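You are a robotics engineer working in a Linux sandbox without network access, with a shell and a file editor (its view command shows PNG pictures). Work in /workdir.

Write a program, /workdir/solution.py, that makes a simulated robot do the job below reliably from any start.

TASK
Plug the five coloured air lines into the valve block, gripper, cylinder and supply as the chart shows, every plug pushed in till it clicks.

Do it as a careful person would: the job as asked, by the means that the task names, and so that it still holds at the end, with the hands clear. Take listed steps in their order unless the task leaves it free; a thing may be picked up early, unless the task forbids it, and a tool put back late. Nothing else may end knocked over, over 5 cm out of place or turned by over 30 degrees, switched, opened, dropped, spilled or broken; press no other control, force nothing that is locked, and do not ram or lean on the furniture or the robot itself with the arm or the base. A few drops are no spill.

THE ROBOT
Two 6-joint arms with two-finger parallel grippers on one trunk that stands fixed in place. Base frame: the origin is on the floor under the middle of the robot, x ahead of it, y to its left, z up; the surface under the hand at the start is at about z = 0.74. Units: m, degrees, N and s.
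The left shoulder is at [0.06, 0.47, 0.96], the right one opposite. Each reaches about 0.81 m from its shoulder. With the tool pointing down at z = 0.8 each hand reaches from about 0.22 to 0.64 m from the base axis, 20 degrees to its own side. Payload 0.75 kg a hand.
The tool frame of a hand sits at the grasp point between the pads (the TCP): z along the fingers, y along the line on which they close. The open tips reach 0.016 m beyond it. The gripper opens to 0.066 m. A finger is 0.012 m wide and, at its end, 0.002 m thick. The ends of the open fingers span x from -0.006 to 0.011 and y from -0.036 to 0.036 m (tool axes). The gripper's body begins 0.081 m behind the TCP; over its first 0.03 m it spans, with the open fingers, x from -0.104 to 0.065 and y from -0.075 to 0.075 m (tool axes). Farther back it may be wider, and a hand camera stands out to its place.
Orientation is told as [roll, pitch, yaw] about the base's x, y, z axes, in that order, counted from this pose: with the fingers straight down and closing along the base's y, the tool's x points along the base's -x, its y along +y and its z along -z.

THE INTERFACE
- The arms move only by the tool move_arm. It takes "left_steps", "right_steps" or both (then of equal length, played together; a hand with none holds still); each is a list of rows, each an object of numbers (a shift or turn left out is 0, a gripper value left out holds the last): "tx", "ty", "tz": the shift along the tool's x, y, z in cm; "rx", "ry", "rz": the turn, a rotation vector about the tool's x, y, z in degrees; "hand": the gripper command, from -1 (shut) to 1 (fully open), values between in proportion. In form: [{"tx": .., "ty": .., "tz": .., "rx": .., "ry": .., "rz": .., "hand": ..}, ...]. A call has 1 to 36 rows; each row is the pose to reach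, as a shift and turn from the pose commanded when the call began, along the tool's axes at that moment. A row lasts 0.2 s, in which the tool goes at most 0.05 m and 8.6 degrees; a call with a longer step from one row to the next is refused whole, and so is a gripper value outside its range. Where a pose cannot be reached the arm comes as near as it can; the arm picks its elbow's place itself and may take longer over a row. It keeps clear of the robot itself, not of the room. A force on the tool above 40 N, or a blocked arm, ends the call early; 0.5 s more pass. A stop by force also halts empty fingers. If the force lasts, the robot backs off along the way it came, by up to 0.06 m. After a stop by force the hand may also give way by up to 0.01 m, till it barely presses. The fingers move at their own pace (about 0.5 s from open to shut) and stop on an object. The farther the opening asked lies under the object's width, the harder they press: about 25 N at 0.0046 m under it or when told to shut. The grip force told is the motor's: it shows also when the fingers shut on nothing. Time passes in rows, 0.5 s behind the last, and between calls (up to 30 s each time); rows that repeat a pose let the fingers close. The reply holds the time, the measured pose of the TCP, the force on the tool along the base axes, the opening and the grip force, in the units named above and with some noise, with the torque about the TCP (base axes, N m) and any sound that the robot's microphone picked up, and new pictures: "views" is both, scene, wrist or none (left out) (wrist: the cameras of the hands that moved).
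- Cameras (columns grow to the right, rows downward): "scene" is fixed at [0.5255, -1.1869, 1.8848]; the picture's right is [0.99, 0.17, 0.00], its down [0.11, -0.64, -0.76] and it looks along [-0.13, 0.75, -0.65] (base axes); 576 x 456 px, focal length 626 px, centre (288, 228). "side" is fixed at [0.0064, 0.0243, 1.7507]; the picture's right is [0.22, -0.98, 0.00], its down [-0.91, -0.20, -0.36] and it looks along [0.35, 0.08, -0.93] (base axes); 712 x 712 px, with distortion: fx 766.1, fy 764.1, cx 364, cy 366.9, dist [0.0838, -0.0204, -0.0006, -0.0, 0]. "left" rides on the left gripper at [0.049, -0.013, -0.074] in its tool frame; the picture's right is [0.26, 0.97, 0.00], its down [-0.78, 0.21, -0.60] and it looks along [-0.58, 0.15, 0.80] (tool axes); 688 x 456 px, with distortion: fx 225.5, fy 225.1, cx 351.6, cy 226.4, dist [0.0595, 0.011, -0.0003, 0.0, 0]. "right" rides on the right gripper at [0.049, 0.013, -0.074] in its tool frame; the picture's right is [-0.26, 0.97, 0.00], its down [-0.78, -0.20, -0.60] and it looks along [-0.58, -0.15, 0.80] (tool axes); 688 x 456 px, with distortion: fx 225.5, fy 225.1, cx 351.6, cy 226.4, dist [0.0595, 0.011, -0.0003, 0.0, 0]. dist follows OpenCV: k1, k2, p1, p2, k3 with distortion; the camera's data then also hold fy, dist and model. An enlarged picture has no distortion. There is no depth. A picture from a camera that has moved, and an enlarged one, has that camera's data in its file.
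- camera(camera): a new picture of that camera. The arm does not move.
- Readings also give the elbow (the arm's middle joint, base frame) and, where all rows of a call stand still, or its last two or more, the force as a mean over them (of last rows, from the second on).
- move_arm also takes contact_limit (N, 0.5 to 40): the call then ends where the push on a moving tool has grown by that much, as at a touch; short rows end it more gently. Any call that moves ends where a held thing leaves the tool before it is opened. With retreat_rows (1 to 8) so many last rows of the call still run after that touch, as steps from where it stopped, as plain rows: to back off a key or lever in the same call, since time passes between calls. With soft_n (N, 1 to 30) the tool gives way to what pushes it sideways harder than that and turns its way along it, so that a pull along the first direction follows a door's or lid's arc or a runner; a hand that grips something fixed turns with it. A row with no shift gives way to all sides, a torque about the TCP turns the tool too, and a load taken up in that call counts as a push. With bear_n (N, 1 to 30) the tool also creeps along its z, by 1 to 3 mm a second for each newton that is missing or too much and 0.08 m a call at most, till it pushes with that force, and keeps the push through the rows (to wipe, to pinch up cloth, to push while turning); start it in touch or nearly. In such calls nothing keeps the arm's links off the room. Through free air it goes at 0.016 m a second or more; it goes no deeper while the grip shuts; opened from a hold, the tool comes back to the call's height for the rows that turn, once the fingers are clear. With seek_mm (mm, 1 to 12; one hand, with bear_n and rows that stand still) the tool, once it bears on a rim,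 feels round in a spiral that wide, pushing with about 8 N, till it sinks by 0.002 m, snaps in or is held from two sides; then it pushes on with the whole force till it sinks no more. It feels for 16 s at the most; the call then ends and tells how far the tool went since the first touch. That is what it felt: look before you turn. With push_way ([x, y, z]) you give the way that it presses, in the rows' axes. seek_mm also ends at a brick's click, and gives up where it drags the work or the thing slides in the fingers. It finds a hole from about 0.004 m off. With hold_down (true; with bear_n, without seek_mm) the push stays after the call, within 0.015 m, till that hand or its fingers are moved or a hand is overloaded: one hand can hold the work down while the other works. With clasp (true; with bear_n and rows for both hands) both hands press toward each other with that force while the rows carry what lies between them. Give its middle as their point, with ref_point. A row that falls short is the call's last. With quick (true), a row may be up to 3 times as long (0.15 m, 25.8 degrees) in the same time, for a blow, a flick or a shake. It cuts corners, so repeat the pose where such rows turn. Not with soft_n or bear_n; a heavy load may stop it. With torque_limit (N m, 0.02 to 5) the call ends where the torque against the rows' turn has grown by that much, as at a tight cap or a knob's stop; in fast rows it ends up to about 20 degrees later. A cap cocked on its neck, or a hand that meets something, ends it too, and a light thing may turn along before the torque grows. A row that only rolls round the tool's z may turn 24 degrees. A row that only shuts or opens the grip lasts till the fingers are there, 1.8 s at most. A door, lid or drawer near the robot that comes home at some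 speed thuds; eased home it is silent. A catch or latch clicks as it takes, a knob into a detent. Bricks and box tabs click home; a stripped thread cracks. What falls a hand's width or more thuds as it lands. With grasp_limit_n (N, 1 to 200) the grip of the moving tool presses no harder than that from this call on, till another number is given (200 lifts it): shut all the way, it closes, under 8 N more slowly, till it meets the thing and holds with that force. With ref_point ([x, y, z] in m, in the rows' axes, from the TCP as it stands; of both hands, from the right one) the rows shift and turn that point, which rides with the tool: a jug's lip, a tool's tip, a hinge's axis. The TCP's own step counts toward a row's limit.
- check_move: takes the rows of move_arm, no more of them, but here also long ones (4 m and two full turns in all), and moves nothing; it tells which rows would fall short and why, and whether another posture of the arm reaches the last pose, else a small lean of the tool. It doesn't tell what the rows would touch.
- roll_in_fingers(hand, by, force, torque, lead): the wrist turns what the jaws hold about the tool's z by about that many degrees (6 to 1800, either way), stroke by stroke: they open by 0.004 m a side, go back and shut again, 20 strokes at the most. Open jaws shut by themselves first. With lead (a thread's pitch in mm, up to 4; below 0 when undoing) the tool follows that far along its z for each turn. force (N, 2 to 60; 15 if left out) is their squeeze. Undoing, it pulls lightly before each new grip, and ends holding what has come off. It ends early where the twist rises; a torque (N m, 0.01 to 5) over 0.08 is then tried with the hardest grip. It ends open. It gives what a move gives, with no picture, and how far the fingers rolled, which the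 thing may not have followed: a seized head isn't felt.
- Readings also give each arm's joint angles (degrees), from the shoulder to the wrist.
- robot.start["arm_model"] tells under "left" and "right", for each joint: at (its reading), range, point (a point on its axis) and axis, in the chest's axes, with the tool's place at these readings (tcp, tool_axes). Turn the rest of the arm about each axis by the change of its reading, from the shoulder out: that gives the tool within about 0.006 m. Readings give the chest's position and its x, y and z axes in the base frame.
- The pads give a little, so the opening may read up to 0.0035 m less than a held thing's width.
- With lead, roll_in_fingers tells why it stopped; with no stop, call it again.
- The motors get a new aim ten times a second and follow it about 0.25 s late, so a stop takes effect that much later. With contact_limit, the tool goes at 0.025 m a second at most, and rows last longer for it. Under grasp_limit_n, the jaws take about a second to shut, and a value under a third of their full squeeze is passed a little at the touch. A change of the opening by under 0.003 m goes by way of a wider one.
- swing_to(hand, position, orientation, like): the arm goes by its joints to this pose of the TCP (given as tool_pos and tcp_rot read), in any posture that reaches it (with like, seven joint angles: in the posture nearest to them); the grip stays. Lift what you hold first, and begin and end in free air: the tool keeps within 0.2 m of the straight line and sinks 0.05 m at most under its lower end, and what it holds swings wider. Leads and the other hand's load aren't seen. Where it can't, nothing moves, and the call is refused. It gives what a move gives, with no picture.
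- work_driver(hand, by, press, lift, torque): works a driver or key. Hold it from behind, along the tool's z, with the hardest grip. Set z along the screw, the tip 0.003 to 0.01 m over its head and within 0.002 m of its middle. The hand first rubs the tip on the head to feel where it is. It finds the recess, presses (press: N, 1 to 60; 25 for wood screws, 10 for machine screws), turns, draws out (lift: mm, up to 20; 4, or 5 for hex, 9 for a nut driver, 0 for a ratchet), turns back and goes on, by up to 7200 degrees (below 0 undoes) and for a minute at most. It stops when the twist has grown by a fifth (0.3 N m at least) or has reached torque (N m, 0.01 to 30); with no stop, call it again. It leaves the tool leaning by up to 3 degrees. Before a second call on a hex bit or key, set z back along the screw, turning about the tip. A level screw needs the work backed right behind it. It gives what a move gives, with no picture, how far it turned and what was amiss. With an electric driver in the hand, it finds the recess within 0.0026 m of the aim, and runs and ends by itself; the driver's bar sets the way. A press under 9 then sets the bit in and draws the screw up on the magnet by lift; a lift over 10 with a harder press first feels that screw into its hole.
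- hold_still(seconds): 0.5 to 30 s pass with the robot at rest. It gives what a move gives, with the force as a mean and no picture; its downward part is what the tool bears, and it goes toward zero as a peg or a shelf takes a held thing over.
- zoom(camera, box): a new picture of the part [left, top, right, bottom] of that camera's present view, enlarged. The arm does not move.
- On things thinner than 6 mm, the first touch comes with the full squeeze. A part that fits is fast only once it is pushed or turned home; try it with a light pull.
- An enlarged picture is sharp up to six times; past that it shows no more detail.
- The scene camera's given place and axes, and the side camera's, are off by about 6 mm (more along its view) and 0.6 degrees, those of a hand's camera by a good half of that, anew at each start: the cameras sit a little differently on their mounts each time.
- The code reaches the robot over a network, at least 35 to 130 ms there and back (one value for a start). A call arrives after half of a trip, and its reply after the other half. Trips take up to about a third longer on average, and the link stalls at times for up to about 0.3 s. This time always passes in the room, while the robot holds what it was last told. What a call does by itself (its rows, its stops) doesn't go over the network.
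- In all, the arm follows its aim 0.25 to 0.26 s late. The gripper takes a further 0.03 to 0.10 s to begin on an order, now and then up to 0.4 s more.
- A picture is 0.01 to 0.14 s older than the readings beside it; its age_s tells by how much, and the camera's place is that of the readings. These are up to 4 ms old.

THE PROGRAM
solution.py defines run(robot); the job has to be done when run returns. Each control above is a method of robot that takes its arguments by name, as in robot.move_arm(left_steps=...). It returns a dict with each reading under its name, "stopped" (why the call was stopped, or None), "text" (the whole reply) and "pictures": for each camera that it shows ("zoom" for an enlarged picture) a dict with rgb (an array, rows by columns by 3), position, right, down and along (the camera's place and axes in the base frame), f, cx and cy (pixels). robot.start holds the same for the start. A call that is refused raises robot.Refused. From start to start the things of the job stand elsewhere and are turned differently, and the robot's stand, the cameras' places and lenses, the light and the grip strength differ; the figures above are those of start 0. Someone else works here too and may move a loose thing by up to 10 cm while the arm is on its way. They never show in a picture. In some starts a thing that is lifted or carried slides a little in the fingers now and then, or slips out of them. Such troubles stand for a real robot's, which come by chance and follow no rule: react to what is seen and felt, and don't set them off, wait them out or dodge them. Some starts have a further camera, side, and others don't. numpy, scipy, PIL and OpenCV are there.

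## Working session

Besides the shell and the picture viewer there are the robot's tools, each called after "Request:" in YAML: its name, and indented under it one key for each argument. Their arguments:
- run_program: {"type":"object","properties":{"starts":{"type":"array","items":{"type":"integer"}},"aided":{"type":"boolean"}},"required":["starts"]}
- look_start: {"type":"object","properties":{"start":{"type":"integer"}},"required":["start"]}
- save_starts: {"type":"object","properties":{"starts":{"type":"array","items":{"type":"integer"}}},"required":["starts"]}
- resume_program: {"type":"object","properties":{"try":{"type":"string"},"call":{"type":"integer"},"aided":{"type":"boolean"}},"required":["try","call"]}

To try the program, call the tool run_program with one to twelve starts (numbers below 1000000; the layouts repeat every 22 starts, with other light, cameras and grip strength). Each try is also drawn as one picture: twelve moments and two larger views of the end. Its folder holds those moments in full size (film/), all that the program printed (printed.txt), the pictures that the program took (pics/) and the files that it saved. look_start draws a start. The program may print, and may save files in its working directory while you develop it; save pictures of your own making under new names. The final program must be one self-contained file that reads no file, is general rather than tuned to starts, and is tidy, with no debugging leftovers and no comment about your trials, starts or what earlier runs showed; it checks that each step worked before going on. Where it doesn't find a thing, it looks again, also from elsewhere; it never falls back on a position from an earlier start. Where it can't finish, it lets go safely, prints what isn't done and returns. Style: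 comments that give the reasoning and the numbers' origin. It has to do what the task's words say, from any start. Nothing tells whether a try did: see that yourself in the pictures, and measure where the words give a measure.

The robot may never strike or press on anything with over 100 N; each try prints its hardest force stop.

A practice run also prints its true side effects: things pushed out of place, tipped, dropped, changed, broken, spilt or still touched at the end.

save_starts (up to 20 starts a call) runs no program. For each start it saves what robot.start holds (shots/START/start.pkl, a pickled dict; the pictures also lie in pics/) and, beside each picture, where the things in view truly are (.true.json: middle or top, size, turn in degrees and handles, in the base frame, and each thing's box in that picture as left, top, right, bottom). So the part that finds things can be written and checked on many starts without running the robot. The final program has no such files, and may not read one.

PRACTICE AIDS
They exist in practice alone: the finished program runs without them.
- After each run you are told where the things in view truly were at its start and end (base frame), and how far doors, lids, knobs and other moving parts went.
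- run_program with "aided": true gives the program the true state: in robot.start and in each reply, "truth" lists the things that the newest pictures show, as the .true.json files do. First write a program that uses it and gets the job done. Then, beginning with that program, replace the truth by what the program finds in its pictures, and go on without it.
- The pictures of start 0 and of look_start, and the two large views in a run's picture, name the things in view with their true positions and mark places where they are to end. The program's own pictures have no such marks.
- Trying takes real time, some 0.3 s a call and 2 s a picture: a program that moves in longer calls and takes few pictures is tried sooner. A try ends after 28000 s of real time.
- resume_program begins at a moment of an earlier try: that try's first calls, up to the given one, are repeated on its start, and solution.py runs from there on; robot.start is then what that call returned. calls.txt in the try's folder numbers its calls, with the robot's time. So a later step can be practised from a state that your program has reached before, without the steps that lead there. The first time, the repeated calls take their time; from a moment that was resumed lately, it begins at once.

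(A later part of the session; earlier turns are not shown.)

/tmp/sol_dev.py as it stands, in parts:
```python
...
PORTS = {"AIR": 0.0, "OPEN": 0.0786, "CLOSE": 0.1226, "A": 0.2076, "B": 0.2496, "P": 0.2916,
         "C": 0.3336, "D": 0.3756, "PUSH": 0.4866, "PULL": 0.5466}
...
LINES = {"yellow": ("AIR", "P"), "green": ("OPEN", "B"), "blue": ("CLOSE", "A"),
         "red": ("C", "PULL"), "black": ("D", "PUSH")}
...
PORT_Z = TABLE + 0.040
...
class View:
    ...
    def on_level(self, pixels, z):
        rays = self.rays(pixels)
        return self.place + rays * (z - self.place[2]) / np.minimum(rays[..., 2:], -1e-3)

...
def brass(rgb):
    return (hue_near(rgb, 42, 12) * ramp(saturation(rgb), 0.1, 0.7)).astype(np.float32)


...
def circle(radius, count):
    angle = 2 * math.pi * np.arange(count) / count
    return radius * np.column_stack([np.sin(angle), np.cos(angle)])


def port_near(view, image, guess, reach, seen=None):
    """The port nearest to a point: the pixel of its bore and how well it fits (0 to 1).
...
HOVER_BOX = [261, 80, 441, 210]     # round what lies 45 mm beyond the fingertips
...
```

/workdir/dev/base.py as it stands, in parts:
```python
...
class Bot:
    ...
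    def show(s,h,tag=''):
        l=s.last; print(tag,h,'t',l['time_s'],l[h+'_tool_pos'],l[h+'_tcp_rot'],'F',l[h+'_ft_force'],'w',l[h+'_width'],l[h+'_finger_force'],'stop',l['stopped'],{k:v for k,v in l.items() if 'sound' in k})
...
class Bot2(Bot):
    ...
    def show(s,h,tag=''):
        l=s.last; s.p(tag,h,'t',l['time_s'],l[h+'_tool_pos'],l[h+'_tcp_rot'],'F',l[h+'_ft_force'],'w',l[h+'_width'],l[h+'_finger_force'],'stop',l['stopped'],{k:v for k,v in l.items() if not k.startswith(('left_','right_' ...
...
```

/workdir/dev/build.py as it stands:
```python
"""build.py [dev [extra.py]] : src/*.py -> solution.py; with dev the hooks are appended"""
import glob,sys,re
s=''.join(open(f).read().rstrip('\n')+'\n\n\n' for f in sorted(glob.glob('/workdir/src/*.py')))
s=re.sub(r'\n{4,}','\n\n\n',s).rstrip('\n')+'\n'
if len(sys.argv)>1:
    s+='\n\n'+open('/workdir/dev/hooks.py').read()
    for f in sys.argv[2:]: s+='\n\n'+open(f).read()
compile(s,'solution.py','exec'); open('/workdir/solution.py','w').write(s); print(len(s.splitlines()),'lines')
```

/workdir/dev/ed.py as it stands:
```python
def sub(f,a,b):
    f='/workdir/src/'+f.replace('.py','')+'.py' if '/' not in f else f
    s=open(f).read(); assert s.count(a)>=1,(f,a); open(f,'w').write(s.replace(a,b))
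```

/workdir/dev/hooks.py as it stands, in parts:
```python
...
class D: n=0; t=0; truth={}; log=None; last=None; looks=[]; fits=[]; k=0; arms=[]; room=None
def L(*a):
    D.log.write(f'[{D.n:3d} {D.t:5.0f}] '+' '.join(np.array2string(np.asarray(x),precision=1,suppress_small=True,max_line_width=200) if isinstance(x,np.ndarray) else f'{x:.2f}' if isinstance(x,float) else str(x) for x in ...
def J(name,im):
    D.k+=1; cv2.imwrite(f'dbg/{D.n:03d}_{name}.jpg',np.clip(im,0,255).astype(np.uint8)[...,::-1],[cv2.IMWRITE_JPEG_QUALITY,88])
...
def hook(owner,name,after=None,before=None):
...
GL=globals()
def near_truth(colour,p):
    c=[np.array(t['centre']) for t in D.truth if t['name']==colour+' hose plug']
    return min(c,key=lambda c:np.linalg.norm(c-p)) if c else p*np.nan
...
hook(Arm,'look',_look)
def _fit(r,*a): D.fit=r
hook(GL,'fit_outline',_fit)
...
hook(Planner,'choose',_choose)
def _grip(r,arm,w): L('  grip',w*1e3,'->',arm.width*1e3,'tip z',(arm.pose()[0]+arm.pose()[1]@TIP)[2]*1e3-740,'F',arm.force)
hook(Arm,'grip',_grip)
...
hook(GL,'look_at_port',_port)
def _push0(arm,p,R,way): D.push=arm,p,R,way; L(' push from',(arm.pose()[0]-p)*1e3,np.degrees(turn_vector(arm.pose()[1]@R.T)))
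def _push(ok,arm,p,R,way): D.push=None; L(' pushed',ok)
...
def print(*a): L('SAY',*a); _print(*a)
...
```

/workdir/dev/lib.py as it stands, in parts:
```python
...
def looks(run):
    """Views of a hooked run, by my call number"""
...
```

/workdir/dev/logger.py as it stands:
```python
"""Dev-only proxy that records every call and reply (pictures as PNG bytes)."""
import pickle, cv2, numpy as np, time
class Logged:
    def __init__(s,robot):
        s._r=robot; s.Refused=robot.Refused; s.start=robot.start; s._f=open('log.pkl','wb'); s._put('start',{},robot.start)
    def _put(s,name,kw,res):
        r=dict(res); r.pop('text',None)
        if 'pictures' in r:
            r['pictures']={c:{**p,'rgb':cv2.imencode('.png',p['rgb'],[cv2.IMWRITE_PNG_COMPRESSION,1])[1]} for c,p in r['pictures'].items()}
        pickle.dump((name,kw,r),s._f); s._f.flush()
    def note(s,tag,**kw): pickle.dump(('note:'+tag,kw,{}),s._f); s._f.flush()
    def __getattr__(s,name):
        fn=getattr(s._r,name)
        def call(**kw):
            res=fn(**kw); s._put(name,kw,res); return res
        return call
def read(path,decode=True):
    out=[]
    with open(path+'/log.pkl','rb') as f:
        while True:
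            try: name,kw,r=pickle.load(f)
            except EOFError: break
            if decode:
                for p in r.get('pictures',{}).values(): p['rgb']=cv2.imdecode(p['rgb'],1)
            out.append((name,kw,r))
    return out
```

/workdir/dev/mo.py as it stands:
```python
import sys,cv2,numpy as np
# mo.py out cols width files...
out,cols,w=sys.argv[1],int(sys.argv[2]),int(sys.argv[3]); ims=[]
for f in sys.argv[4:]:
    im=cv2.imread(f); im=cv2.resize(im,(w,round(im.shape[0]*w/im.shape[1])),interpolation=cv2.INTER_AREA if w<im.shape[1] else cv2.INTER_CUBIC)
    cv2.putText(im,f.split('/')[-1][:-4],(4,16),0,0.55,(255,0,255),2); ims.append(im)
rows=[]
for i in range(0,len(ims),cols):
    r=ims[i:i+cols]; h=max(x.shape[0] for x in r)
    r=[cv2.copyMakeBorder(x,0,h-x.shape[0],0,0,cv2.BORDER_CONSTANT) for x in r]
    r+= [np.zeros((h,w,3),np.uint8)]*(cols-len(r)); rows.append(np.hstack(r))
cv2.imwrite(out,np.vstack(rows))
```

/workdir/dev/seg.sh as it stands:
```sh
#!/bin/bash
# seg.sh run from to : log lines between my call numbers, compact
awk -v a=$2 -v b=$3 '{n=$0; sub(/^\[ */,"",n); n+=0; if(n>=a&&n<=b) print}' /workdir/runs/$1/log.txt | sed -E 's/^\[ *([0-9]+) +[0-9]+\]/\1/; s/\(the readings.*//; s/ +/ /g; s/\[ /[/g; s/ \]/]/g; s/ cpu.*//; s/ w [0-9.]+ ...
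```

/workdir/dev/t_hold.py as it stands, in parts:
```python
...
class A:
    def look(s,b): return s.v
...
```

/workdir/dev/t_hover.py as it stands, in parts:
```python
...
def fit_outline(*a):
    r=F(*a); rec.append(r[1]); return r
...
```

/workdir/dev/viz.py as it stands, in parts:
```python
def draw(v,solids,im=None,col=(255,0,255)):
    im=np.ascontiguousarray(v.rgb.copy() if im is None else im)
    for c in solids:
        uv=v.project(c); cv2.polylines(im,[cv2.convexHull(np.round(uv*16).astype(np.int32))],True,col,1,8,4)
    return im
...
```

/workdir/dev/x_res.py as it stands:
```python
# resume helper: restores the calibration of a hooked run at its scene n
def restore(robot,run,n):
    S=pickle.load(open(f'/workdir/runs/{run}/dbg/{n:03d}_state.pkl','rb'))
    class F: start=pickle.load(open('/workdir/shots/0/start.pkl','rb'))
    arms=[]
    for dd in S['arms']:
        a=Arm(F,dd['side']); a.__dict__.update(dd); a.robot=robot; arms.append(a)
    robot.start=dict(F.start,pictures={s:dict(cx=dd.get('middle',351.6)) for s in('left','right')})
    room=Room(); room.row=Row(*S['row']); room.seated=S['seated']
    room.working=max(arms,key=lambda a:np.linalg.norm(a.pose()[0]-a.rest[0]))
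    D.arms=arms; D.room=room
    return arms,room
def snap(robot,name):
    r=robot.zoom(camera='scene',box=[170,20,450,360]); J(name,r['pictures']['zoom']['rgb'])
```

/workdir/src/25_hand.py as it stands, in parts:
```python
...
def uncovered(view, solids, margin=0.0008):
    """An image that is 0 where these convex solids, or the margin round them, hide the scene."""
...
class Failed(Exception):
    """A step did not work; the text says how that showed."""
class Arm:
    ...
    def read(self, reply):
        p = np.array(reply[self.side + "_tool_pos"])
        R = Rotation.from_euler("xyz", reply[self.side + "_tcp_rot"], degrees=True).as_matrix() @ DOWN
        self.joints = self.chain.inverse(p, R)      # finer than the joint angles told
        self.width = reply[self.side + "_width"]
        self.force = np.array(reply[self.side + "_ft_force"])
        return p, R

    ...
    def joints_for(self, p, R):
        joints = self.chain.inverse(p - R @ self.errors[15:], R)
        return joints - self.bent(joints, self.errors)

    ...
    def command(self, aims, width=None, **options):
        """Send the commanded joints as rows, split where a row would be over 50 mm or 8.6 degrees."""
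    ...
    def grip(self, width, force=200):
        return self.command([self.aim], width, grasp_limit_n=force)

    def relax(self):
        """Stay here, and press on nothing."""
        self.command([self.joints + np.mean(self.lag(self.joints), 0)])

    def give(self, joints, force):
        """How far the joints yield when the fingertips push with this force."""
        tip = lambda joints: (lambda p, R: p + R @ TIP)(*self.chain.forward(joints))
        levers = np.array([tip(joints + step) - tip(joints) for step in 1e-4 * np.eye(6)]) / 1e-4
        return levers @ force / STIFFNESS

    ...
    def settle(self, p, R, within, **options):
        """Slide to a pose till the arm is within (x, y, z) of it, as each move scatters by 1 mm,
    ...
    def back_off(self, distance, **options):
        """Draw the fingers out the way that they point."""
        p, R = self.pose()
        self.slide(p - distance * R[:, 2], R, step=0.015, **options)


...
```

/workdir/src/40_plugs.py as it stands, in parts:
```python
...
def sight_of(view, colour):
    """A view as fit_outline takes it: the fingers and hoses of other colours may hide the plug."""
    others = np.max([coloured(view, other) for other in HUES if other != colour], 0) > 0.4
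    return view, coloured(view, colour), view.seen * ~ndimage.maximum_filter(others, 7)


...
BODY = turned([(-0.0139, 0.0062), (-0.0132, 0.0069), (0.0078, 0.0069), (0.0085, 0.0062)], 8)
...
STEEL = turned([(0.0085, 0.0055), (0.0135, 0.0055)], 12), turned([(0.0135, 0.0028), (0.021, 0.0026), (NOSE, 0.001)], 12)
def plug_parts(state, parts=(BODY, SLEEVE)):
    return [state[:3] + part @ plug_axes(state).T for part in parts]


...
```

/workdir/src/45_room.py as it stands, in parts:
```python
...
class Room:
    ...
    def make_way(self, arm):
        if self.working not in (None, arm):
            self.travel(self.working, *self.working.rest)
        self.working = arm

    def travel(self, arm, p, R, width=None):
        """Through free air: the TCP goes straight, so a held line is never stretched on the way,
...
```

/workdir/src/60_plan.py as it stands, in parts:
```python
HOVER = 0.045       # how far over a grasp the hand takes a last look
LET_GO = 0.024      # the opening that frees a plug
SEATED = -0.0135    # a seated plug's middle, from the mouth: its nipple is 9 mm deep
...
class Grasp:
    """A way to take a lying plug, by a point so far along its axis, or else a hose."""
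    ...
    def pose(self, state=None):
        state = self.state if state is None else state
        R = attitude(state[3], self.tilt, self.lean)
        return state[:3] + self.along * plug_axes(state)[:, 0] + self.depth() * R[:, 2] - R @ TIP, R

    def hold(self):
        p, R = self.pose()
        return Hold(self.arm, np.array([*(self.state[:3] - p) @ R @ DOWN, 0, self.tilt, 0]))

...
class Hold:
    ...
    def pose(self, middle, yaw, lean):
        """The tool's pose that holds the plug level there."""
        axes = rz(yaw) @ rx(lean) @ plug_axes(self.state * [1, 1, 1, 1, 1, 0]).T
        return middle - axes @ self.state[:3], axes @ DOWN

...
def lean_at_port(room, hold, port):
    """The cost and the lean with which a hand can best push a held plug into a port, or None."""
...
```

Request:
resume_program:
  try: "014_start2"
  call: 441
  aided: true

```text
start 2: the program ran to its end; ended at 646 s after 45 calls; force stops 5, the hardest at 49 N; side effects: al yellow hose a is still touched; picture: runs/019_start2/film.png
truly, at the start (base frame, m): red air line middle [0.318, -0.027, 0.743]; red hose plug middle [0.312, 0.211, 0.747], turned -5.0 degrees; red hose plug middle [0.327, -0.264, 0.747], turned 1.0 degrees; blue air line middle [0.277, 0.036, 0.743]; blue hose plug middle [0.272, 0.273, 0.747], turned -7.0 degrees; blue hose plug middle [0.281, -0.202, 0.747], turned -7.0 degrees; yellow air line middle [0.404, 0.04, 0.744]; yellow hose plug middle [0.456, 0.27, 0.747], turned -6.0 degrees; yellow hose plug middle [0.332, -0.185, 0.747], turned 168.0 degrees; black air line middle [0.379, 0.018, 0.743]; black hose plug middle [0.356, 0.254, 0.747], turned -8.0 degrees; black hose plug middle [0.398, -0.217, 0.747],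 turned -14.0 degrees; green air line middle [0.409, 0.148, 0.744]; green hose plug middle [0.398, 0.382, 0.747], turned -19.0 degrees; green hose plug middle [0.446, -0.085, 0.747], turned -3.0 degrees; air line chart middle [0.71, 0.091, 0.873], turned -84.0 degrees
truly, at the end (base frame, m): red air line middle [0.31, -0.025, 0.743]; red hose plug middle [0.296, 0.212, 0.747], turned 7.0 degrees; red hose plug middle [0.326, -0.261, 0.747], turned 3.0 degrees; blue air line middle [0.367, 0.17, 0.763]; blue hose plug middle [0.489, 0.218, 0.78], turned 29.0 degrees; blue hose plug middle [0.488, 0.134, 0.78], turned -47.0 degrees; yellow air line middle [0.347, 0.018, 0.762]; yellow hose plug middle [0.423, 0.013, 0.806], turned -91.0 degrees; yellow hose plug middle [0.485, 0.051, 0.781], turned -91.0 degrees; black air line middle [0.374, -0.114, 0.758]; black hose plug middle [0.489, -0.034, 0.779], turned 72.0 degrees; black hose plug middle [0.489, -0.145, 0.78], turned -175.0 degrees; green air line middle [0.369, 0.166, 0.766]; green hose plug middle [0.489, 0.262, 0.78], turned -9.0 degrees; green hose plug middle [0.489, 0.092, 0.78], turned -91.0 degrees; model forearm middle [0.442, -0.544, 0.922], turned to 120.0 degrees (shut 0.0, open 120.0)
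truly, parts that move: model arm flange turns from -30 (shut) to 150 (open) degrees: 0 at the start, 0 to 0 on the way, 0 at the end; model forearm turns from 0 (shut) to 120 (open) degrees: 120 at the start, 120 to 120 on the way, 120 at the end
```

```bash
cd /workdir; cat runs/019_start2/log.txt | cut -c1-260; cat runs/019_start2/printed.txt | head; ls runs/019_start2/dbg; dev/seg.sh 014_start2 425 470 | cut -c1-220
```

```text
[  9   611] scene [2, 4, 7, 9] yel:SL430 gre:SS430 blu:SS430 red:LL430 bla:SS430
[  9   611] MOVE yellow plug left [-16.5  23.9] 40 t/l [ 36. -10.] w/a [22. -3.] -> AIR cpu 0.40
[ 11   617]  hover like 0.99 share 0.34 moved [-2.3 -0.5 -0.4] [-0.9 -0.5 -0.2] vs truth [-3.8  5.9 -0.4]
[ 13   620]   settle [-0.1  0.8 -1.7] F [ 6.2 -5.6 -8.2]
[ 14   621]   settle [ 1.2 -0.7  0.8] F [-6.7  2.2  6.6]
[ 15   622] hook error Traceback (most recent call last):
  File "solution.py", line 1454, in w
    try: after(r,*a,**k)
         ~~~~~^^^^^^^^^^
TypeError: _grip() takes 3 positional arguments but 4 were given

[ 17   623]  hold share 0.66 [ -1.    0.2 -16.4] [-0.2 35.4  1. ] vs truth [-3.1  5.9 -0.4]
[ 17   623] reach True
[ 19   625] up 0.30 [ 0.9 -0.1 -6.7] [array([296., 212., 747.]), array([ 326., -261.,  747.])]
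[ 21   627] up 0.55 [ 2.5 -1.6 -7.4] [array([295., 212., 747.]), array([ 326., -261.,  747.])]
[ 23   628] up 0.80 [-9.1  5.4 -6.8] [array([295., 212., 747.]), array([ 326., -261.,  747.])]
[ 25   630] up 1.00 [-13.8   7.  -24.8] [array([296., 212., 747.]), array([ 326., -261.,  747.])]
[ 27   631] hang [array([296., 212., 747.]), array([ 326., -261.,  747.])]
[ 29   632] hang [array([296., 212., 747.]), array([ 326., -261.,  747.])]
[ 31   634] hang [array([296., 212., 747.]), array([ 326., -261.,  747.])]
[ 32   634]  hold share 0.60 [  0.   -0.  -19.1] [ 0.1 17.1  1.1] vs truth [ 0.9 10.3 -1.3]
[ 32   634] reach False
[ 34   638] down [array([296., 212., 747.]), array([ 326., -261.,  747.])]
[ 34   638] reach False
[ 36   640] down [array([296., 212., 747.]), array([ 326., -261.,  747.])]
[ 36   640] reach False
[ 38   642] down [array([296., 212., 747.]), array([ 326., -261.,  747.])]
[ 38   642] reach False
[ 40   643] down [array([296., 212., 747.]), array([ 326., -261.,  747.])]
[ 40   643] reach True
[ 42   644] down [array([296., 212., 747.]), array([ 326., -261.,  747.])]
[ 45   646]  hold share 0.50 [  0.1  -0.  -19.1] [ 0.1 16.9  2. ] vs truth [ 3.2  6.3 -1.2]
[ 45   646] end; real 117.26 cpu 4.26 MB 256 began 00:16
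009_scene.jpg
009_state.pkl
011_hover.jpg
017_hold.jpg
019_s.jpg
021_s.jpg
023_s.jpg
025_s.jpg
027_s.jpg
029_s.jpg
031_s.jpg
032_hold.jpg
034_s.jpg
036_s.jpg
038_s.jpg
040_s.jpg
042_s.jpg
044_s.jpg
045_hold.jpg
425 settle [0.3 -1. 0.5] F [5.1 -4. -6.9]
425 push from [-3.7 -1. 0.5] [-0.1 -0.1 0.1]
426 at [0.7 -0.5 0.7] F [-8.7 8.7 3.5]
427 at [3.8 -0.1 0.5] F [-13.3 9.1 5.6]
428 at [6. 0.3 0.5] F [-18. 10.9 6.7]
429 heard snap
429 at [9. 0.1 0.4] F [-19.3 9. 4.2]
429 pushed True
431 grip 24.00 -> 24.00 tip z 38.00 F [4.5 -4.2 -2.1]
441 scene [434, 436, 439, 441] yel:SL425 gre:SS430 blu:SS430 red:LL430 bla:SS430
441 MOVE red plug right [-175.3 -603.8] -85 t/l [20. 0.] w/a [22. -3.] -> PULL
443 hover like 0.94 share 0.91 moved [-0.3 0.6 -0.2] [0.1 0.1 -0.3] vs truth [2.1 6.4 -0.2]
444 settle [1.6 0.2 -0.1] F [1.8 2.7 4.5]
445 settle [0.5 -0.5 -0.3] F [0.1 2. 3.9]
446 grip 0.00 -> 12.70 tip z 2.20 F [1.3 3.5 6.3]
448 hold share 0.79 [-1.5 0. -10.7] [-0.2 19.5 0.5] vs truth [1.2 5.8 -0.4]
451 hold share 0.80 [-1.5 0. -10.8] [-0.3 19.3 0.9] vs truth [-0.3 6.7 1.5]
451 port PULL fit 0.95 [0.7 -0.3 0.3]
452 settle [-1.5 0.6 -1.1] F [-9.3 -8. 2.7]
452 push from [-5.5 0.6 -1.1] [0.1 0.3 -0.5]
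453 at [-0.4 0.8 -0.6] F [-10.6 -7.4 3.9]
454 at [0.2 1.1 -0.8] F [-21.9 -11.6 9.5]
455 at [1. 1.5 -2.6] F [-25.3 -10.9 11.1]
455 pushed False
459 hold share 0.77 [-1.7 0.1 -10.5] [-0.4 17. 0.9] vs truth [0.4 6.7 0.6]
459 port PULL fit 0.94 [0.7 -0.6 0.3]
460 settle [0. 0.9 0.9] F [-10.4 -6.9 2.3]
460 push from [-4. 0.8 0.9] [0.4 0.2 0.1]
461 at [-0. 1.4 -0.7] F [-11.9 -8. 3.4]
462 at [2.1 0.9 -0.6] F [-16. -8.3 3.9]
463 at [4.3 1.3 -0.7] F [-23. -10.4 6.7]
464 heard snap
464 at [6.9 1.1 -0.5] F [-21.2 -7.5 4.3]
464 pushed True
466 grip 24.00 -> 24.00 tip z 34.08 F [8.5 6.9 -3.7]
```

```bash
cd /workdir; cat dev/ed.py; cat dev/lib.py; cat dev/sm.sh; cat dev/viz.py; for r in 3 4 6 7 11; do tail -3 runs/014_start$r/log.txt | cut -c1-200; ls runs/014_start$r/dbg/*state* | tail -1; done
```

```text
def sub(f,a,b):
    f='/workdir/src/'+f.replace('.py','')+'.py' if '/' not in f else f
    s=open(f).read(); assert s.count(a)>=1,(f,a); open(f,'w').write(s.replace(a,b))
"""exec all src parts into this namespace"""
import glob,sys
sys.path.insert(0,'/workdir/dev')
for _f in sorted(glob.glob('/workdir/src/*.py')): exec(compile(open(_f).read(),_f,'exec'))
from logger import read
def save(name,im):
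    cv2.imwrite('/workdir/v/'+name+'.png',np.clip(im,0,255).astype(np.uint8)[...,::-1] if im.ndim==3 else np.clip(im,0,255).astype(np.uint8))
def tile(ims,cols,w=None):
    ims=[np.clip(i,0,255).astype(np.uint8) for i in ims]; ims=[np.dstack([i]*3) if i.ndim==2 else i for i in ims]
    if w: ims=[cv2.resize(i,(w,round(i.shape[0]*w/i.shape[1])),interpolation=cv2.INTER_AREA if w<i.shape[1] else cv2.INTER_CUBIC) for i in ims]
    H=max(i.shape[0] for i in ims);W=max(i.shape[1] for i in ims)
    ims=[cv2.copyMakeBorder(i,0,H-i.shape[0],0,W-i.shape[1],cv2.BORDER_CONSTANT) for i in ims]
    ims+=[np.zeros((H,W,3),np.uint8)]*(-len(ims)%cols)
    return np.vstack([np.hstack(ims[i:i+cols]) for i in range(0,len(ims),cols)])
np.set_printoptions(precision=2,suppress=True,linewidth=170)
class Fake:
    def __init__(s,start): s.start=start; s.pic=None
    def zoom(s,**kw): return {'pictures':{'zoom':s.pic}}
def replay(run):
    """arms and the list of (arm, view, note) of a logged run"""
    L=read('/workdir/runs/'+run); fk=Fake(L[0][2]); A={h:Arm(fk,h) for h in('left','right')}; out=[]
    for n,kw,r in L:
        if n=='zoom': fk.pic=r['pictures']['zoom']; tr=r.get('truth')
        if n=='note:look':
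            a=A[kw['h']]; a.width=kw['width']; v=a.look([0,0,1,1]); v.what=kw['what']; v.arm=a; v.truth=tr; v.width=kw['width']; out.append(v)
    return A,out,L
def repose(v):
    a=v.arm; v.place,v.axes=a.camera(v.joints); v.tool=p,R=a.pose(v.joints); v.seen=uncovered(v,[finger(v.width,s)@R.T+p for s in(1,-1)])
exec(open('/workdir/dev/viz.py').read())
import pickle,os,json
def looks(run):
    """Views of a hooked run, by my call number"""
    d='/workdir/runs/'+run; out={}; files=sorted(glob.glob(d+'/pics/*_zoom.png'),key=lambda f:int(os.path.basename(f).split('_')[0]))
    with open(d+'/looks.pkl','rb') as f:
        for png in files:
            try: l=pickle.load(f)
            except EOFError: break
            l['png']=png; out[l['n']]=l
    return out
def view_of(l):
    v=View(dict(rgb=cv2.imread(l['png'])[...,::-1],f=l['f'],cx=l['centre'][0],cy=l['centre'][1]),l['place'],l['axes'])
    v.joints,v.tool,v.n,v.truth=l['joints'],l['tool'],l['n'],l['truth']; p,R=v.tool
    v.seen=uncovered(v,[finger(l['width'],s)@R.T+p for s in(1,-1)]); return v
def state_of(run,n):
    """arms, room and survey views at the scene made at call n"""
    d='/workdir/runs/'+run; S=pickle.load(open(f'{d}/dbg/{n:03d}_state.pkl','rb'))
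    fk=Fake(pickle.load(open('/workdir/shots/0/start.pkl','rb'))); arms=[]
    for dd in S['arms']:
        a=Arm(fk,dd['side']); a.__dict__.update(dd); arms.append(a)
    room=Room(); room.row=Row(*S['row']); room.seated=S['seated']
    line=[l for l in open(d+'/log.txt') if ' scene ' in l and int(l[1:].split()[0])==n][0]
    LK=looks(run); ns=eval(line[line.index('scene [')+6:line.index(']',line.index('scene ['))+1])
    return arms,room,[view_of(LK[k]) for k in ns]
#!/bin/bash
# sm.sh run : moves and what was said
grep -E "MOVE|SAY|STOP|CRASH|calibrated|hook error" /workdir/runs/$1/log.txt | sed -E 's/stopped in row/row/; s/\(the readings.*//; s/Trying again, as //; s/ cpu.*//; s/the force on the tool passed its limit at//; s/ +/ /g' | grep -v "SAY the arm was" | cut -c1-130 | head -${2:-1000}
def draw(v,solids,im=None,col=(255,0,255)):
    im=np.ascontiguousarray(v.rgb.copy() if im is None else im)
    for c in solids:
        uv=v.project(c); cv2.polylines(im,[cv2.convexHull(np.round(uv*16).astype(np.int32))],True,col,1,8,4)
    return im
def crop(im,c,w,h=None):
    h=h or w; return cv2.getRectSubPix(np.clip(im,0,255).astype(np.uint8),(w,h),(float(c[0]),float(c[1])))
COL={'red':(255,0,0),'yellow':(200,160,0),'green':(0,170,0),'blue':(0,80,255),'black':(0,0,0)}
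def scene_pic(sc,k=2,move=None):
    G=cv2.resize(sc.surface([]),None,fx=k,fy=k); src=cv2.resize(sc.source.astype(np.float32),None,fx=k,fy=k,interpolation=0)
    im=sum(sample(v.rgb,v.project(G))*(src==i)[...,None] for i,v in enumerate(sc.views))
    im=np.ascontiguousarray(im); px=lambda p:np.round((((np.asarray(p)[...,:2]-sc.corner)/CELL+0.5)*k-0.5)[...,::-1]*16).astype(np.int32)
    for c,E in sc.ends.items():
        if E:
            for p in E[0].hose[::2]: cv2.circle(im,tuple(px(p)),20,(255,0,255) if c!='red' else (0,255,255),-1,16,4)
        for e in E:
            if e.state is not None:
                cv2.circle(im,tuple(px(e.state)),16*8*k,COL[c],1,16,4); cv2.line(im,tuple(px(e.state)),tuple(px(e.state[:3]+0.03*plug_axes(e.state)[:,0])),(255,0,255),1,16,4)
            elif e.port is None: cv2.circle(im,tuple(px(e.tail)),16*4*k,(255,128,0),2,16,4)
            else: cv2.circle(im,tuple(px(sc.room.row.mouth(e.port))),16*4*k,COL[c],-1,16,4)
    if move:
        e,g,goal=move; to=sc.room.row.mouth(goal) if isinstance(goal,str) else goal
        cv2.arrowedLine(im,tuple(px(g.state)//16),tuple(px(to)//16),(255,255,255),1,16,0,0.05)
        for st in [g.state]+([] if isinstance(goal,str) else [goal]):
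            p,R=g.pose(st)
            for s in(1,-1): cv2.polylines(im,[px((finger(g.width,s)@R.T+p)[:2])],False,(255,120,0),2,16,4)
    return im[::-1,::-1][:400]
[672   886] scene [665, 667, 670, 672] yel:SS430 gre:SS425 blu:SS435 red:SS430 bla:SS165
[673   890] SAY All ten plugs have clicked in and show in their ports.
[673   890] end; real 2040.17 cpu 65.15 MB 362 began 22:31
runs/014_start3/dbg/672_state.pkl
[446   631] scene [439, 441, 444, 446] yel:SS430 gre:SS435 blu:SS435 red:SS395 bla:SS430
[447   635] SAY All ten plugs have clicked in and show in their ports.
[447   635] end; real 1609.34 cpu 46.58 MB 348 began 22:30
runs/014_start4/dbg/446_state.pkl
[409   540] scene [402, 404, 407, 409] yel:SS430 gre:SS430 blu:SS435 red:SS430 bla:SS430
[410   544] SAY All ten plugs have clicked in and show in their ports.
[410   544] end; real 1389.21 cpu 43.83 MB 361 began 22:30
runs/014_start6/dbg/409_state.pkl
[406   534] scene [399, 401, 404, 406] yel:SS435 gre:SS430 blu:SS125 red:SS430 bla:SS430
[407   538] SAY All ten plugs have clicked in and show in their ports.
[407   538] end; real 1520.93 cpu 40.83 MB 345 began 22:30
runs/014_start7/dbg/406_state.pkl
[545   747] scene [538, 540, 543, 545] yel:SS435 gre:SS425 blu:SS415 red:SS430 bla:SS330
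[546   750] SAY All ten plugs have clicked in and show in their ports.
[546   750] end; real 1773.00 cpu 57.37 MB 358 began 22:30
runs/014_start11/dbg/545_state.pkl
```

```bash
cd /workdir/dev; cat > /tmp/e.py <<'EOF'
from ed import sub
# hook signature
sub('/workdir/dev/hooks.py',"def _grip(r,arm,w):","def _grip(r,arm,w,*a):")
s=open('/workdir/src/70_work.py').read()
s+='''

def look_at_seat(room, arm, colour, port):
    """From just above, a seated plug's state and how far it stands out; None if it doesn't show.
    The port is measured in the same picture, so the camera's own error cancels."""
    row, view = room.row, arm.look(HOVER_BOX)
    way, mouth, sights = row.axes[:, 0], row.mouth(port), [sight_of(view, colour)]
    starts = [[*mouth + (SEATED - out) * way, row.yaw, 0, roll] for out in (0, 0.004, 0.008) for roll in (0, math.pi / 8)]
    state, share = max((fit_outline(sights, plug_parts, start, np.array([0.003, 0.002, 0.0001, 0.03, 0.03, 0.1]),
                                    (0.003, 0.002, 0.0015, 0.001, 0.001)) for start in starts), key=lambda fit: fit[1])
    if share < 0.3:
        return None
    pixel, fit = port_near(view, brass(view.rgb), mouth, 0.004, view.seen * uncovered(view, plug_parts(state, (BODY, STEEL[0]))))
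    return state, ((view.on_level(pixel, PORT_Z) if fit > 0.6 else mouth) - state[:3]) @ way + SEATED


def seat_grasp(room, arms, port):
    """The best way to take a plug that is in its port."""
    row, options = room.row, []
    state = np.array([*row.mouth(port) + SEATED * row.axes[:, 0], row.yaw, 0, 0])
    for arm, tilt in itertools.product(arms, np.radians([20, 28, 36])):
        best = lean_at_port(room, Grasp(arm, state, tilt, 0, LET_GO, -0.003).hold(), port)
        if best:
            options.append((best[0] + tilt + 0.2 * (arm is not room.working), Grasp(arm, state, tilt, best[1], LET_GO, -0.003)))
    if not options:
        raise Failed(f"no hand reaches {port}")
    return min(options, key=lambda option: option[0])[1]


def check_seat(room, arms, colour, port):
    """Look closely at a plug that has clicked, and press it home again if a hose has tugged it back."""
    grasp, way = seat_grasp(room, arms, port), room.row.axes[:, 0]
    arm = grasp.arm
    for presses_left in (2, 1, 0):
        p, R = grasp.pose()
        room.travel(arm, p - HOVER * R[:, 2], R, LET_GO)
        seen = look_at_seat(room, arm, colour, port)
        if seen is None or seen[1] < 0.0012 or not presses_left:
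            return seen is not None and seen[1] < 0.003    # the latch lets go at 3 mm
        p, R = grasp.pose(seen[0])
        arm.settle(p - 0.016 * R[:, 2], R, [0.002, 0.002, 0.004])
        arm.settle(p, R, [0.002, 0.0012, 0.002], step=0.008)
        arm.grip(0)
        lead, joints = arm.aim - arm.joints, arm.joints_for(arm.pose()[0] + seen[1] * way, R)
        for force in (12, 20, 26):
            reply = arm.command([joints + lead + arm.give(joints, force * way)])
            if reply["stopped"] or "snap" in reply["heard"]:
                break
        arm.relax()
        arm.grip(LET_GO)
        arm.back_off(HOVER)
'''
open('/workdir/src/70_work.py','w').write(s)
s=open('/workdir/dev/hooks.py').read()
s=s.replace("def _push0(","""def _seat(r,room,arm,colour,port):
    m=room.row.mouth(port); t=near_truth(colour,m)
    L(' seat',port,'share',float(max(f[1] for f in D.fits[-6:])),'port',float(D.pn[1]),None if r is None else (round(r[1]*1e3,1),np.round(np.degrees(r[0][3:])).tolist(),np.round((D.view.on_level(D.pn[0],PORT_Z)-m)*1e3,1).tolist()),'truth x',t[0]*1e3)
    if r is not None:
        c=D.view.on_level(D.pn[0],PORT_Z)
        J('seat',draw(D.view,[c+np.c_[np.zeros(24),circle(0.0072,24)]],draw(D.view,plug_parts(r[0])),(0,255,255)))
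hook(GL,'look_at_seat',_seat)
def _push0(""").replace("def _fit(r,*a): D.fit=r","def _fit(r,*a): D.fit=r; D.fits=D.fits[-20:]+[r]")
open('/workdir/dev/hooks.py','w').write(s)
EOF
PYTHONPATH=. python3 /tmp/e.py
python3 - <<'EOF'
from lib import *
for r in (3,4,6,7,11):
    LK=looks(f'014_start{r}'); ks=sorted(LK)[-4:]; T={}
    for k in ks:
        for t in LK[k]['truth']: T[(t['name'][:3],round(t['centre'][1],2))]=t['centre'][0]
    print(r,sorted(T.items(),key=lambda k:-k[0][1]))
EOF
```

```text
3 [(('yel', 0.19), 0.539), (('gre', 0.11), 0.538), (('blu', 0.07), 0.539), (('blu', -0.01), 0.539), (('gre', -0.06), 0.539), (('yel', -0.1), 0.538), (('red', -0.14), 0.539), (('bla', -0.18), 0.539), (('bla', -0.29), 0.537), (('red', -0.35), 0.539)]
4 [(('yel', 0.29), 0.539), (('gre', 0.21), 0.539), (('blu', 0.17), 0.539), (('blu', 0.08), 0.538), (('gre', 0.04), 0.539), (('yel', 0.0), 0.538), (('red', -0.04), 0.537), (('bla', -0.08), 0.538), (('bla', -0.2), 0.539), (('red', -0.26), 0.539)]
6 [(('yel', 0.29), 0.538), (('gre', 0.21), 0.539), (('blu', 0.17), 0.539), (('blu', 0.08), 0.539), (('gre', 0.04), 0.539), (('yel', 0.0), 0.539), (('red', -0.04), 0.539), (('bla', -0.08), 0.539), (('bla', -0.2), 0.539), (('red', -0.26), 0.539)]
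7 [(('yel', 0.19), 0.489), (('gre', 0.11), 0.489), (('blu', 0.07), 0.488), (('blu', -0.02), 0.489), (('gre', -0.06), 0.488), (('yel', -0.1), 0.489), (('red', -0.14), 0.489), (('bla', -0.18), 0.489), (('bla', -0.29), 0.489), (('red', -0.35), 0.489)]
11 [(('yel', 0.29), 0.539), (('gre', 0.21), 0.539), (('blu', 0.17), 0.539), (('blu', 0.08), 0.539), (('gre', 0.04), 0.539), (('yel', 0.0), 0.536), (('red', -0.04), 0.539), (('bla', -0.08), 0.539), (('bla', -0.2), 0.539), (('red', -0.26), 0.538)]
```

```bash
cd /workdir; cat > dev/x_seat.py <<'EOF'
exec(open('/workdir/dev/x_res.py').read())
def _run(robot):
    arms,room=restore(robot,'014_start11',545)
    for port in PORTS:
        colour=[c for c in LINES if port in LINES[c]][0]
        L(port,check_seat(room,arms,colour,port))
    room.make_way(None)
EOF
python3 dev/build.py dev dev/x_seat.py
```

```text
1594 lines
```

Request:
resume_program:
  try: "014_start11"
  call: 545
  aided: true

```text
start 11: the program crashed; ended at 747 s after 0 calls; force stops 5, the hardest at 47 N; side effects: none; picture: runs/020_start11/film.png
truly, at the start (base frame, m): red air line middle [0.295, -0.105, 0.743]; red hose plug middle [0.299, 0.133, 0.747], turned -10.0 degrees; red hose plug middle [0.291, -0.342, 0.747], turned -9.0 degrees; blue air line middle [0.401, 0.162, 0.743]; blue hose plug middle [0.457, 0.392, 0.747], turned -22.0 degrees; blue hose plug middle [0.345, -0.069, 0.747], turned -24.0 degrees; yellow air line middle [0.5, -0.031, 0.744]; yellow hose plug middle [0.474, 0.2, 0.747], turned -69.0 degrees; yellow hose plug middle [0.496, -0.264, 0.747], turned 4.0 degrees; black air line middle [0.471, 0.068, 0.746]; black hose plug middle [0.428, 0.301, 0.751], turned -174.0 degrees;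 black hose plug middle [0.542, -0.159, 0.747], turned 17.0 degrees; green air line middle [0.479, 0.047, 0.743]; green hose plug middle [0.509, 0.279, 0.747], turned -11.0 degrees; green hose plug middle [0.46, -0.187, 0.747], turned -4.0 degrees
truly, at the end (base frame, m): red air line middle [0.435, -0.121, 0.757]; red hose plug middle [0.539, -0.042, 0.78], turned 98.0 degrees; red hose plug middle [0.538, -0.255, 0.78], turned 145.0 degrees; blue air line middle [0.442, 0.08, 0.759]; blue hose plug middle [0.539, 0.168, 0.78], turned 4.0 degrees; blue hose plug middle [0.539, 0.084, 0.78], turned -99.0 degrees; yellow air line middle [0.445, 0.12, 0.755]; yellow hose plug middle [0.539, 0.289, 0.78], turned -41.0 degrees; yellow hose plug middle [0.536, 0.0, 0.78], turned -90.0 degrees; black air line middle [0.47, -0.081, 0.764]; black hose plug middle [0.539, -0.083, 0.78], turned -109.0 degrees; black hose plug middle [0.539, -0.195, 0.78], turned 90.0 degrees; green air line middle [0.444, 0.093, 0.759]; green hose plug middle [0.539, 0.212, 0.78], turned -12.0 degrees; green hose plug middle [0.539, 0.042, 0.78], turned 100.0 degrees; red thumb nut middle [0.322, 0.54, 0.747], turned -90.0 degrees
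truly, parts that move: model forearm turns from 0 (shut) to 120 (open) degrees: 120 at the start, 120 to 120 on the way, 120 at the end
Traceback (most recent call last):
  File "solution.py", line 1583, in run
    try: _run(Proxy(robot))
         ~~~~^^^^^^^^^^^^^^
  File "solution.py", line 1593, in _run
    L(port,check_seat(room,arms,colour,port))
           ~~~~~~~~~~^^^^^^^^^^^^^^^^^^^^^^^
  File "solution.py", line 1393, in check_seat
    grasp, way = seat_grasp(room, arms, port), room.row.axes[:, 0]
                 ~~~~~~~~~~^^^^^^^^^^^^^^^^^^
  File "solution.py", line 1387, in seat_grasp
    raise Failed(f"no hand reaches {port}")
<run_path>.Failed: no hand reaches AIR
```

```bash
cd /workdir/dev; python3 - <<'EOF'
from ed import sub
sub('70_work','''    grasp, way = seat_grasp(room, arms, port), room.row.axes[:, 0]
''','''    room.seated.remove(port)
    grasp, way = seat_grasp(room, arms, port), room.row.axes[:, 0]
''')
sub('70_work','''            return seen is not None and seen[1] < 0.003    # the latch lets go at 3 mm
''','''            break
''')
sub('70_work','''        arm.grip(LET_GO)
        arm.back_off(HOVER)
''','''        arm.grip(LET_GO)
        arm.back_off(HOVER)
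    if seen is not None and seen[1] < 0.003:    # the latch lets go at 3 mm
        room.seated.add(port)
''')
EOF
cd ..; python3 dev/build.py dev dev/x_seat.py
```

```text
1597 lines
```

Request:
resume_program:
  try: "014_start11"
  call: 545
  aided: true

```text
start 11: the program ran to its end; ended at 789 s after 36 calls; force stops 0; side effects: none; picture: runs/021_start11/film.png
truly, at the start (base frame, m): red air line middle [0.295, -0.105, 0.743]; red hose plug middle [0.299, 0.133, 0.747], turned -10.0 degrees; red hose plug middle [0.291, -0.342, 0.747], turned -9.0 degrees; blue air line middle [0.401, 0.162, 0.743]; blue hose plug middle [0.457, 0.392, 0.747], turned -22.0 degrees; blue hose plug middle [0.345, -0.069, 0.747], turned -24.0 degrees; yellow air line middle [0.5, -0.031, 0.744]; yellow hose plug middle [0.474, 0.2, 0.747], turned -69.0 degrees; yellow hose plug middle [0.496, -0.264, 0.747], turned 4.0 degrees; black air line middle [0.471, 0.068, 0.746]; black hose plug middle [0.428, 0.301, 0.751], turned -174.0 degrees; black hose plug middle [0.542, -0.159, 0.747], turned 17.0 degrees; green air line middle [0.479, 0.047, 0.743]; green hose plug middle [0.509, 0.279, 0.747], turned -11.0 degrees; green hose plug middle [0.46, -0.187, 0.747], turned -4.0 degrees
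truly, at the end (base frame, m): red air line middle [0.435, -0.12, 0.757]; red hose plug middle [0.539, -0.042, 0.78], turned 97.0 degrees; red hose plug middle [0.538, -0.255, 0.78], turned 146.0 degrees; blue air line middle [0.443, 0.079, 0.759]; blue hose plug middle [0.539, 0.168, 0.78], turned 4.0 degrees; blue hose plug middle [0.539, 0.084, 0.78], turned -99.0 degrees; yellow air line middle [0.446, 0.12, 0.756]; yellow hose plug middle [0.539, 0.289, 0.78], turned -41.0 degrees; yellow hose plug middle [0.539, -0.001, 0.78], turned -88.0 degrees; black air line middle [0.471, -0.081, 0.764]; black hose plug middle [0.539, -0.083, 0.78], turned -109.0 degrees; black hose plug middle [0.539, -0.195, 0.78], turned 90.0 degrees; green air line middle [0.445, 0.093, 0.76]; green hose plug middle [0.539, 0.212, 0.78], turned -11.0 degrees; green hose plug middle [0.539, 0.042, 0.78], turned 99.0 degrees; model forearm middle [0.491, -0.594, 0.922], turned to 120.0 degrees (shut 0.0, open 120.0)
truly, parts that move: model forearm turns from 0 (shut) to 120 (open) degrees: 120 at the start, 120 to 120 on the way, 120 at the end
```

```bash
cd /workdir; cat runs/021_start11/log.txt | cut -c1-200; cd dev; python3 mo.py a 4 430 ../runs/021_start11/dbg/*seat.jpg; ls ../v/a.*
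```

```text
[  3   752]  seat AIR share 0.89 port 0.95 (np.float64(1.1), [1.0, -0.0, -2.0], [0.0, 0.2, 0.0]) truth x 539.00
[  3   752] AIR None
[  5   754]  seat OPEN share 0.89 port 0.96 (np.float64(0.2), [-0.0, -0.0, -1.0], [-0.3, 0.5, 0.0]) truth x 539.00
[  5   754] OPEN None
[  7   755]  seat CLOSE share 0.90 port 0.96 (np.float64(0.2), [-0.0, -0.0, -1.0], [-0.5, 0.7, 0.0]) truth x 539.00
[  7   755] CLOSE None
[  9   757]  seat A share 0.90 port 0.96 (np.float64(-0.2), [-0.0, -0.0, -0.0], [-0.5, 1.2, 0.0]) truth x 539.00
[  9   757] A None
[ 11   758]  seat B share 0.91 port 0.95 (np.float64(1.0), [-0.0, -0.0, -1.0], [0.4, 1.1, 0.0]) truth x 539.00
[ 11   758] B None
[ 14   766]  seat P share 0.90 port 0.93 (np.float64(2.5), [-1.0, -0.0, 23.0], [-0.4, 0.0, 0.0]) truth x 536.00
[ 15   768]   settle [ 1.5 -0.7 -1.9] F [-11.6 -14.4   3.4]
[ 18   771]   settle [-0.1  0.1 -0.9] F [16.  19.8 -7.2]
[ 19   772]   grip 0.00 -> 13.90 tip z 34.35 F [ 3.   2.  -2.7]
[ 24   776]   grip 24.00 -> 24.40 tip z 35.36 F [ 8.8 11.5 -1.9]
[ 27   779]  seat P share 0.89 port 0.93 (np.float64(-0.6), [0.0, -0.0, 22.0], [-0.0, 0.0, 0.0]) truth x 539.00
[ 27   779] P None
[ 29   780]  seat C share 0.91 port 0.95 (np.float64(-0.3), [-0.0, 0.0, 4.0], [-0.4, -0.2, 0.0]) truth x 539.00
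[ 29   780] C None
[ 31   782]  seat D share 0.72 port 0.96 (np.float64(-1.0), [-1.0, -0.0, 1.0], [-0.7, 0.3, 0.0]) truth x 539.00
[ 31   782] D None
[ 33   784]  seat PUSH share 0.70 port 0.96 (np.float64(-0.1), [0.0, 0.0, -2.0], [-0.5, 0.1, 0.0]) truth x 539.00
[ 33   784] PUSH None
[ 35   785]  seat PULL share 0.91 port 0.95 (np.float64(0.1), [-1.0, 0.0, 1.0], [-0.7, 0.1, 0.0]) truth x 538.00
[ 35   785] PULL None
[ 36   789] end; real 69.87 cpu 3.51 MB 132 began 00:47
../v/a.pngTraceback (most recent call last):
  File "/workdir/dev/mo.py", line 12, in <module>
    cv2.imwrite(out,np.vstack(rows))
    ~~~~~~~~~~~^^^^^^^^^^^^^^^^^^^^^
cv2.error: OpenCV(4.12.0) /io/opencv/modules/imgcodecs/src/loadsave.cpp:1051: error: (-2:Unspecified error) could not find a writer for the specified extension in function 'imwrite_'
```

View /workdir/v/a.png

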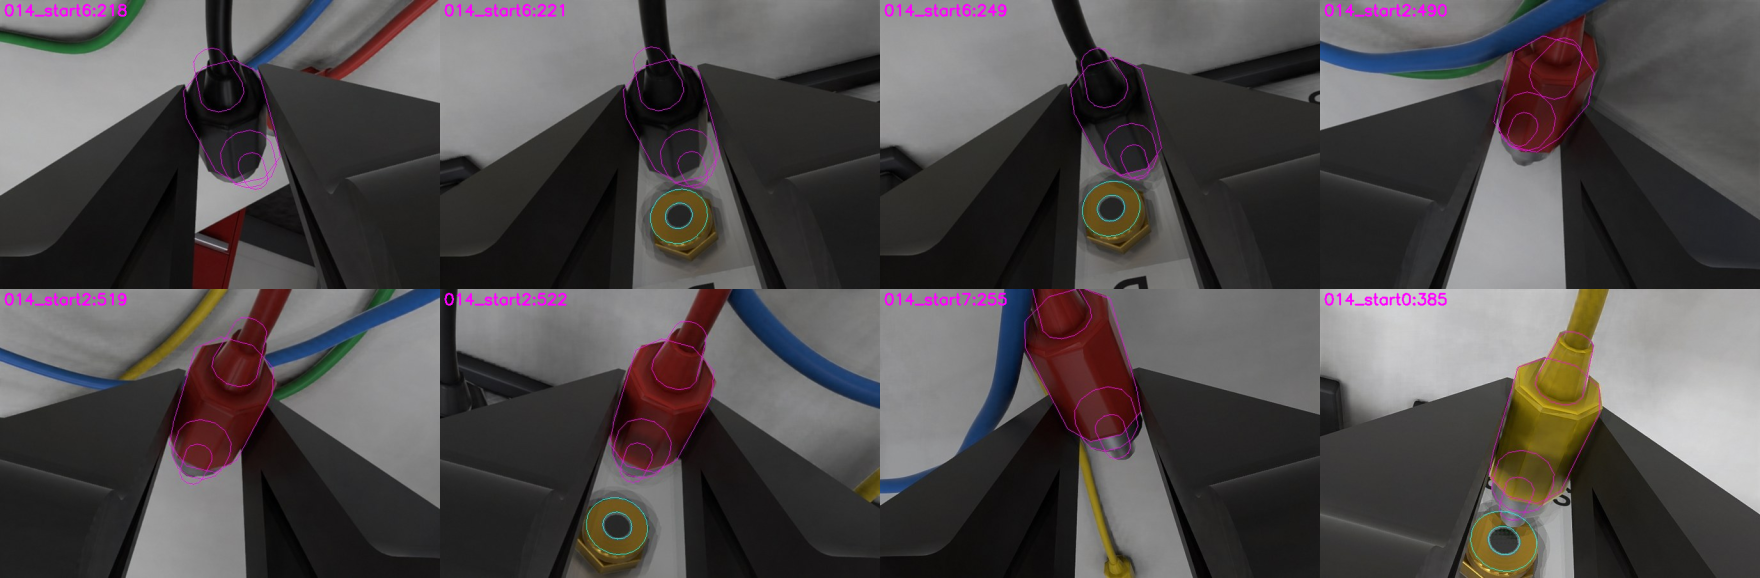

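```bash
cd /workdir/dev; python3 mo.py ../v/a.png 4 430 ../runs/021_start11/dbg/*seat.jpg
```

```text
(no output)
```

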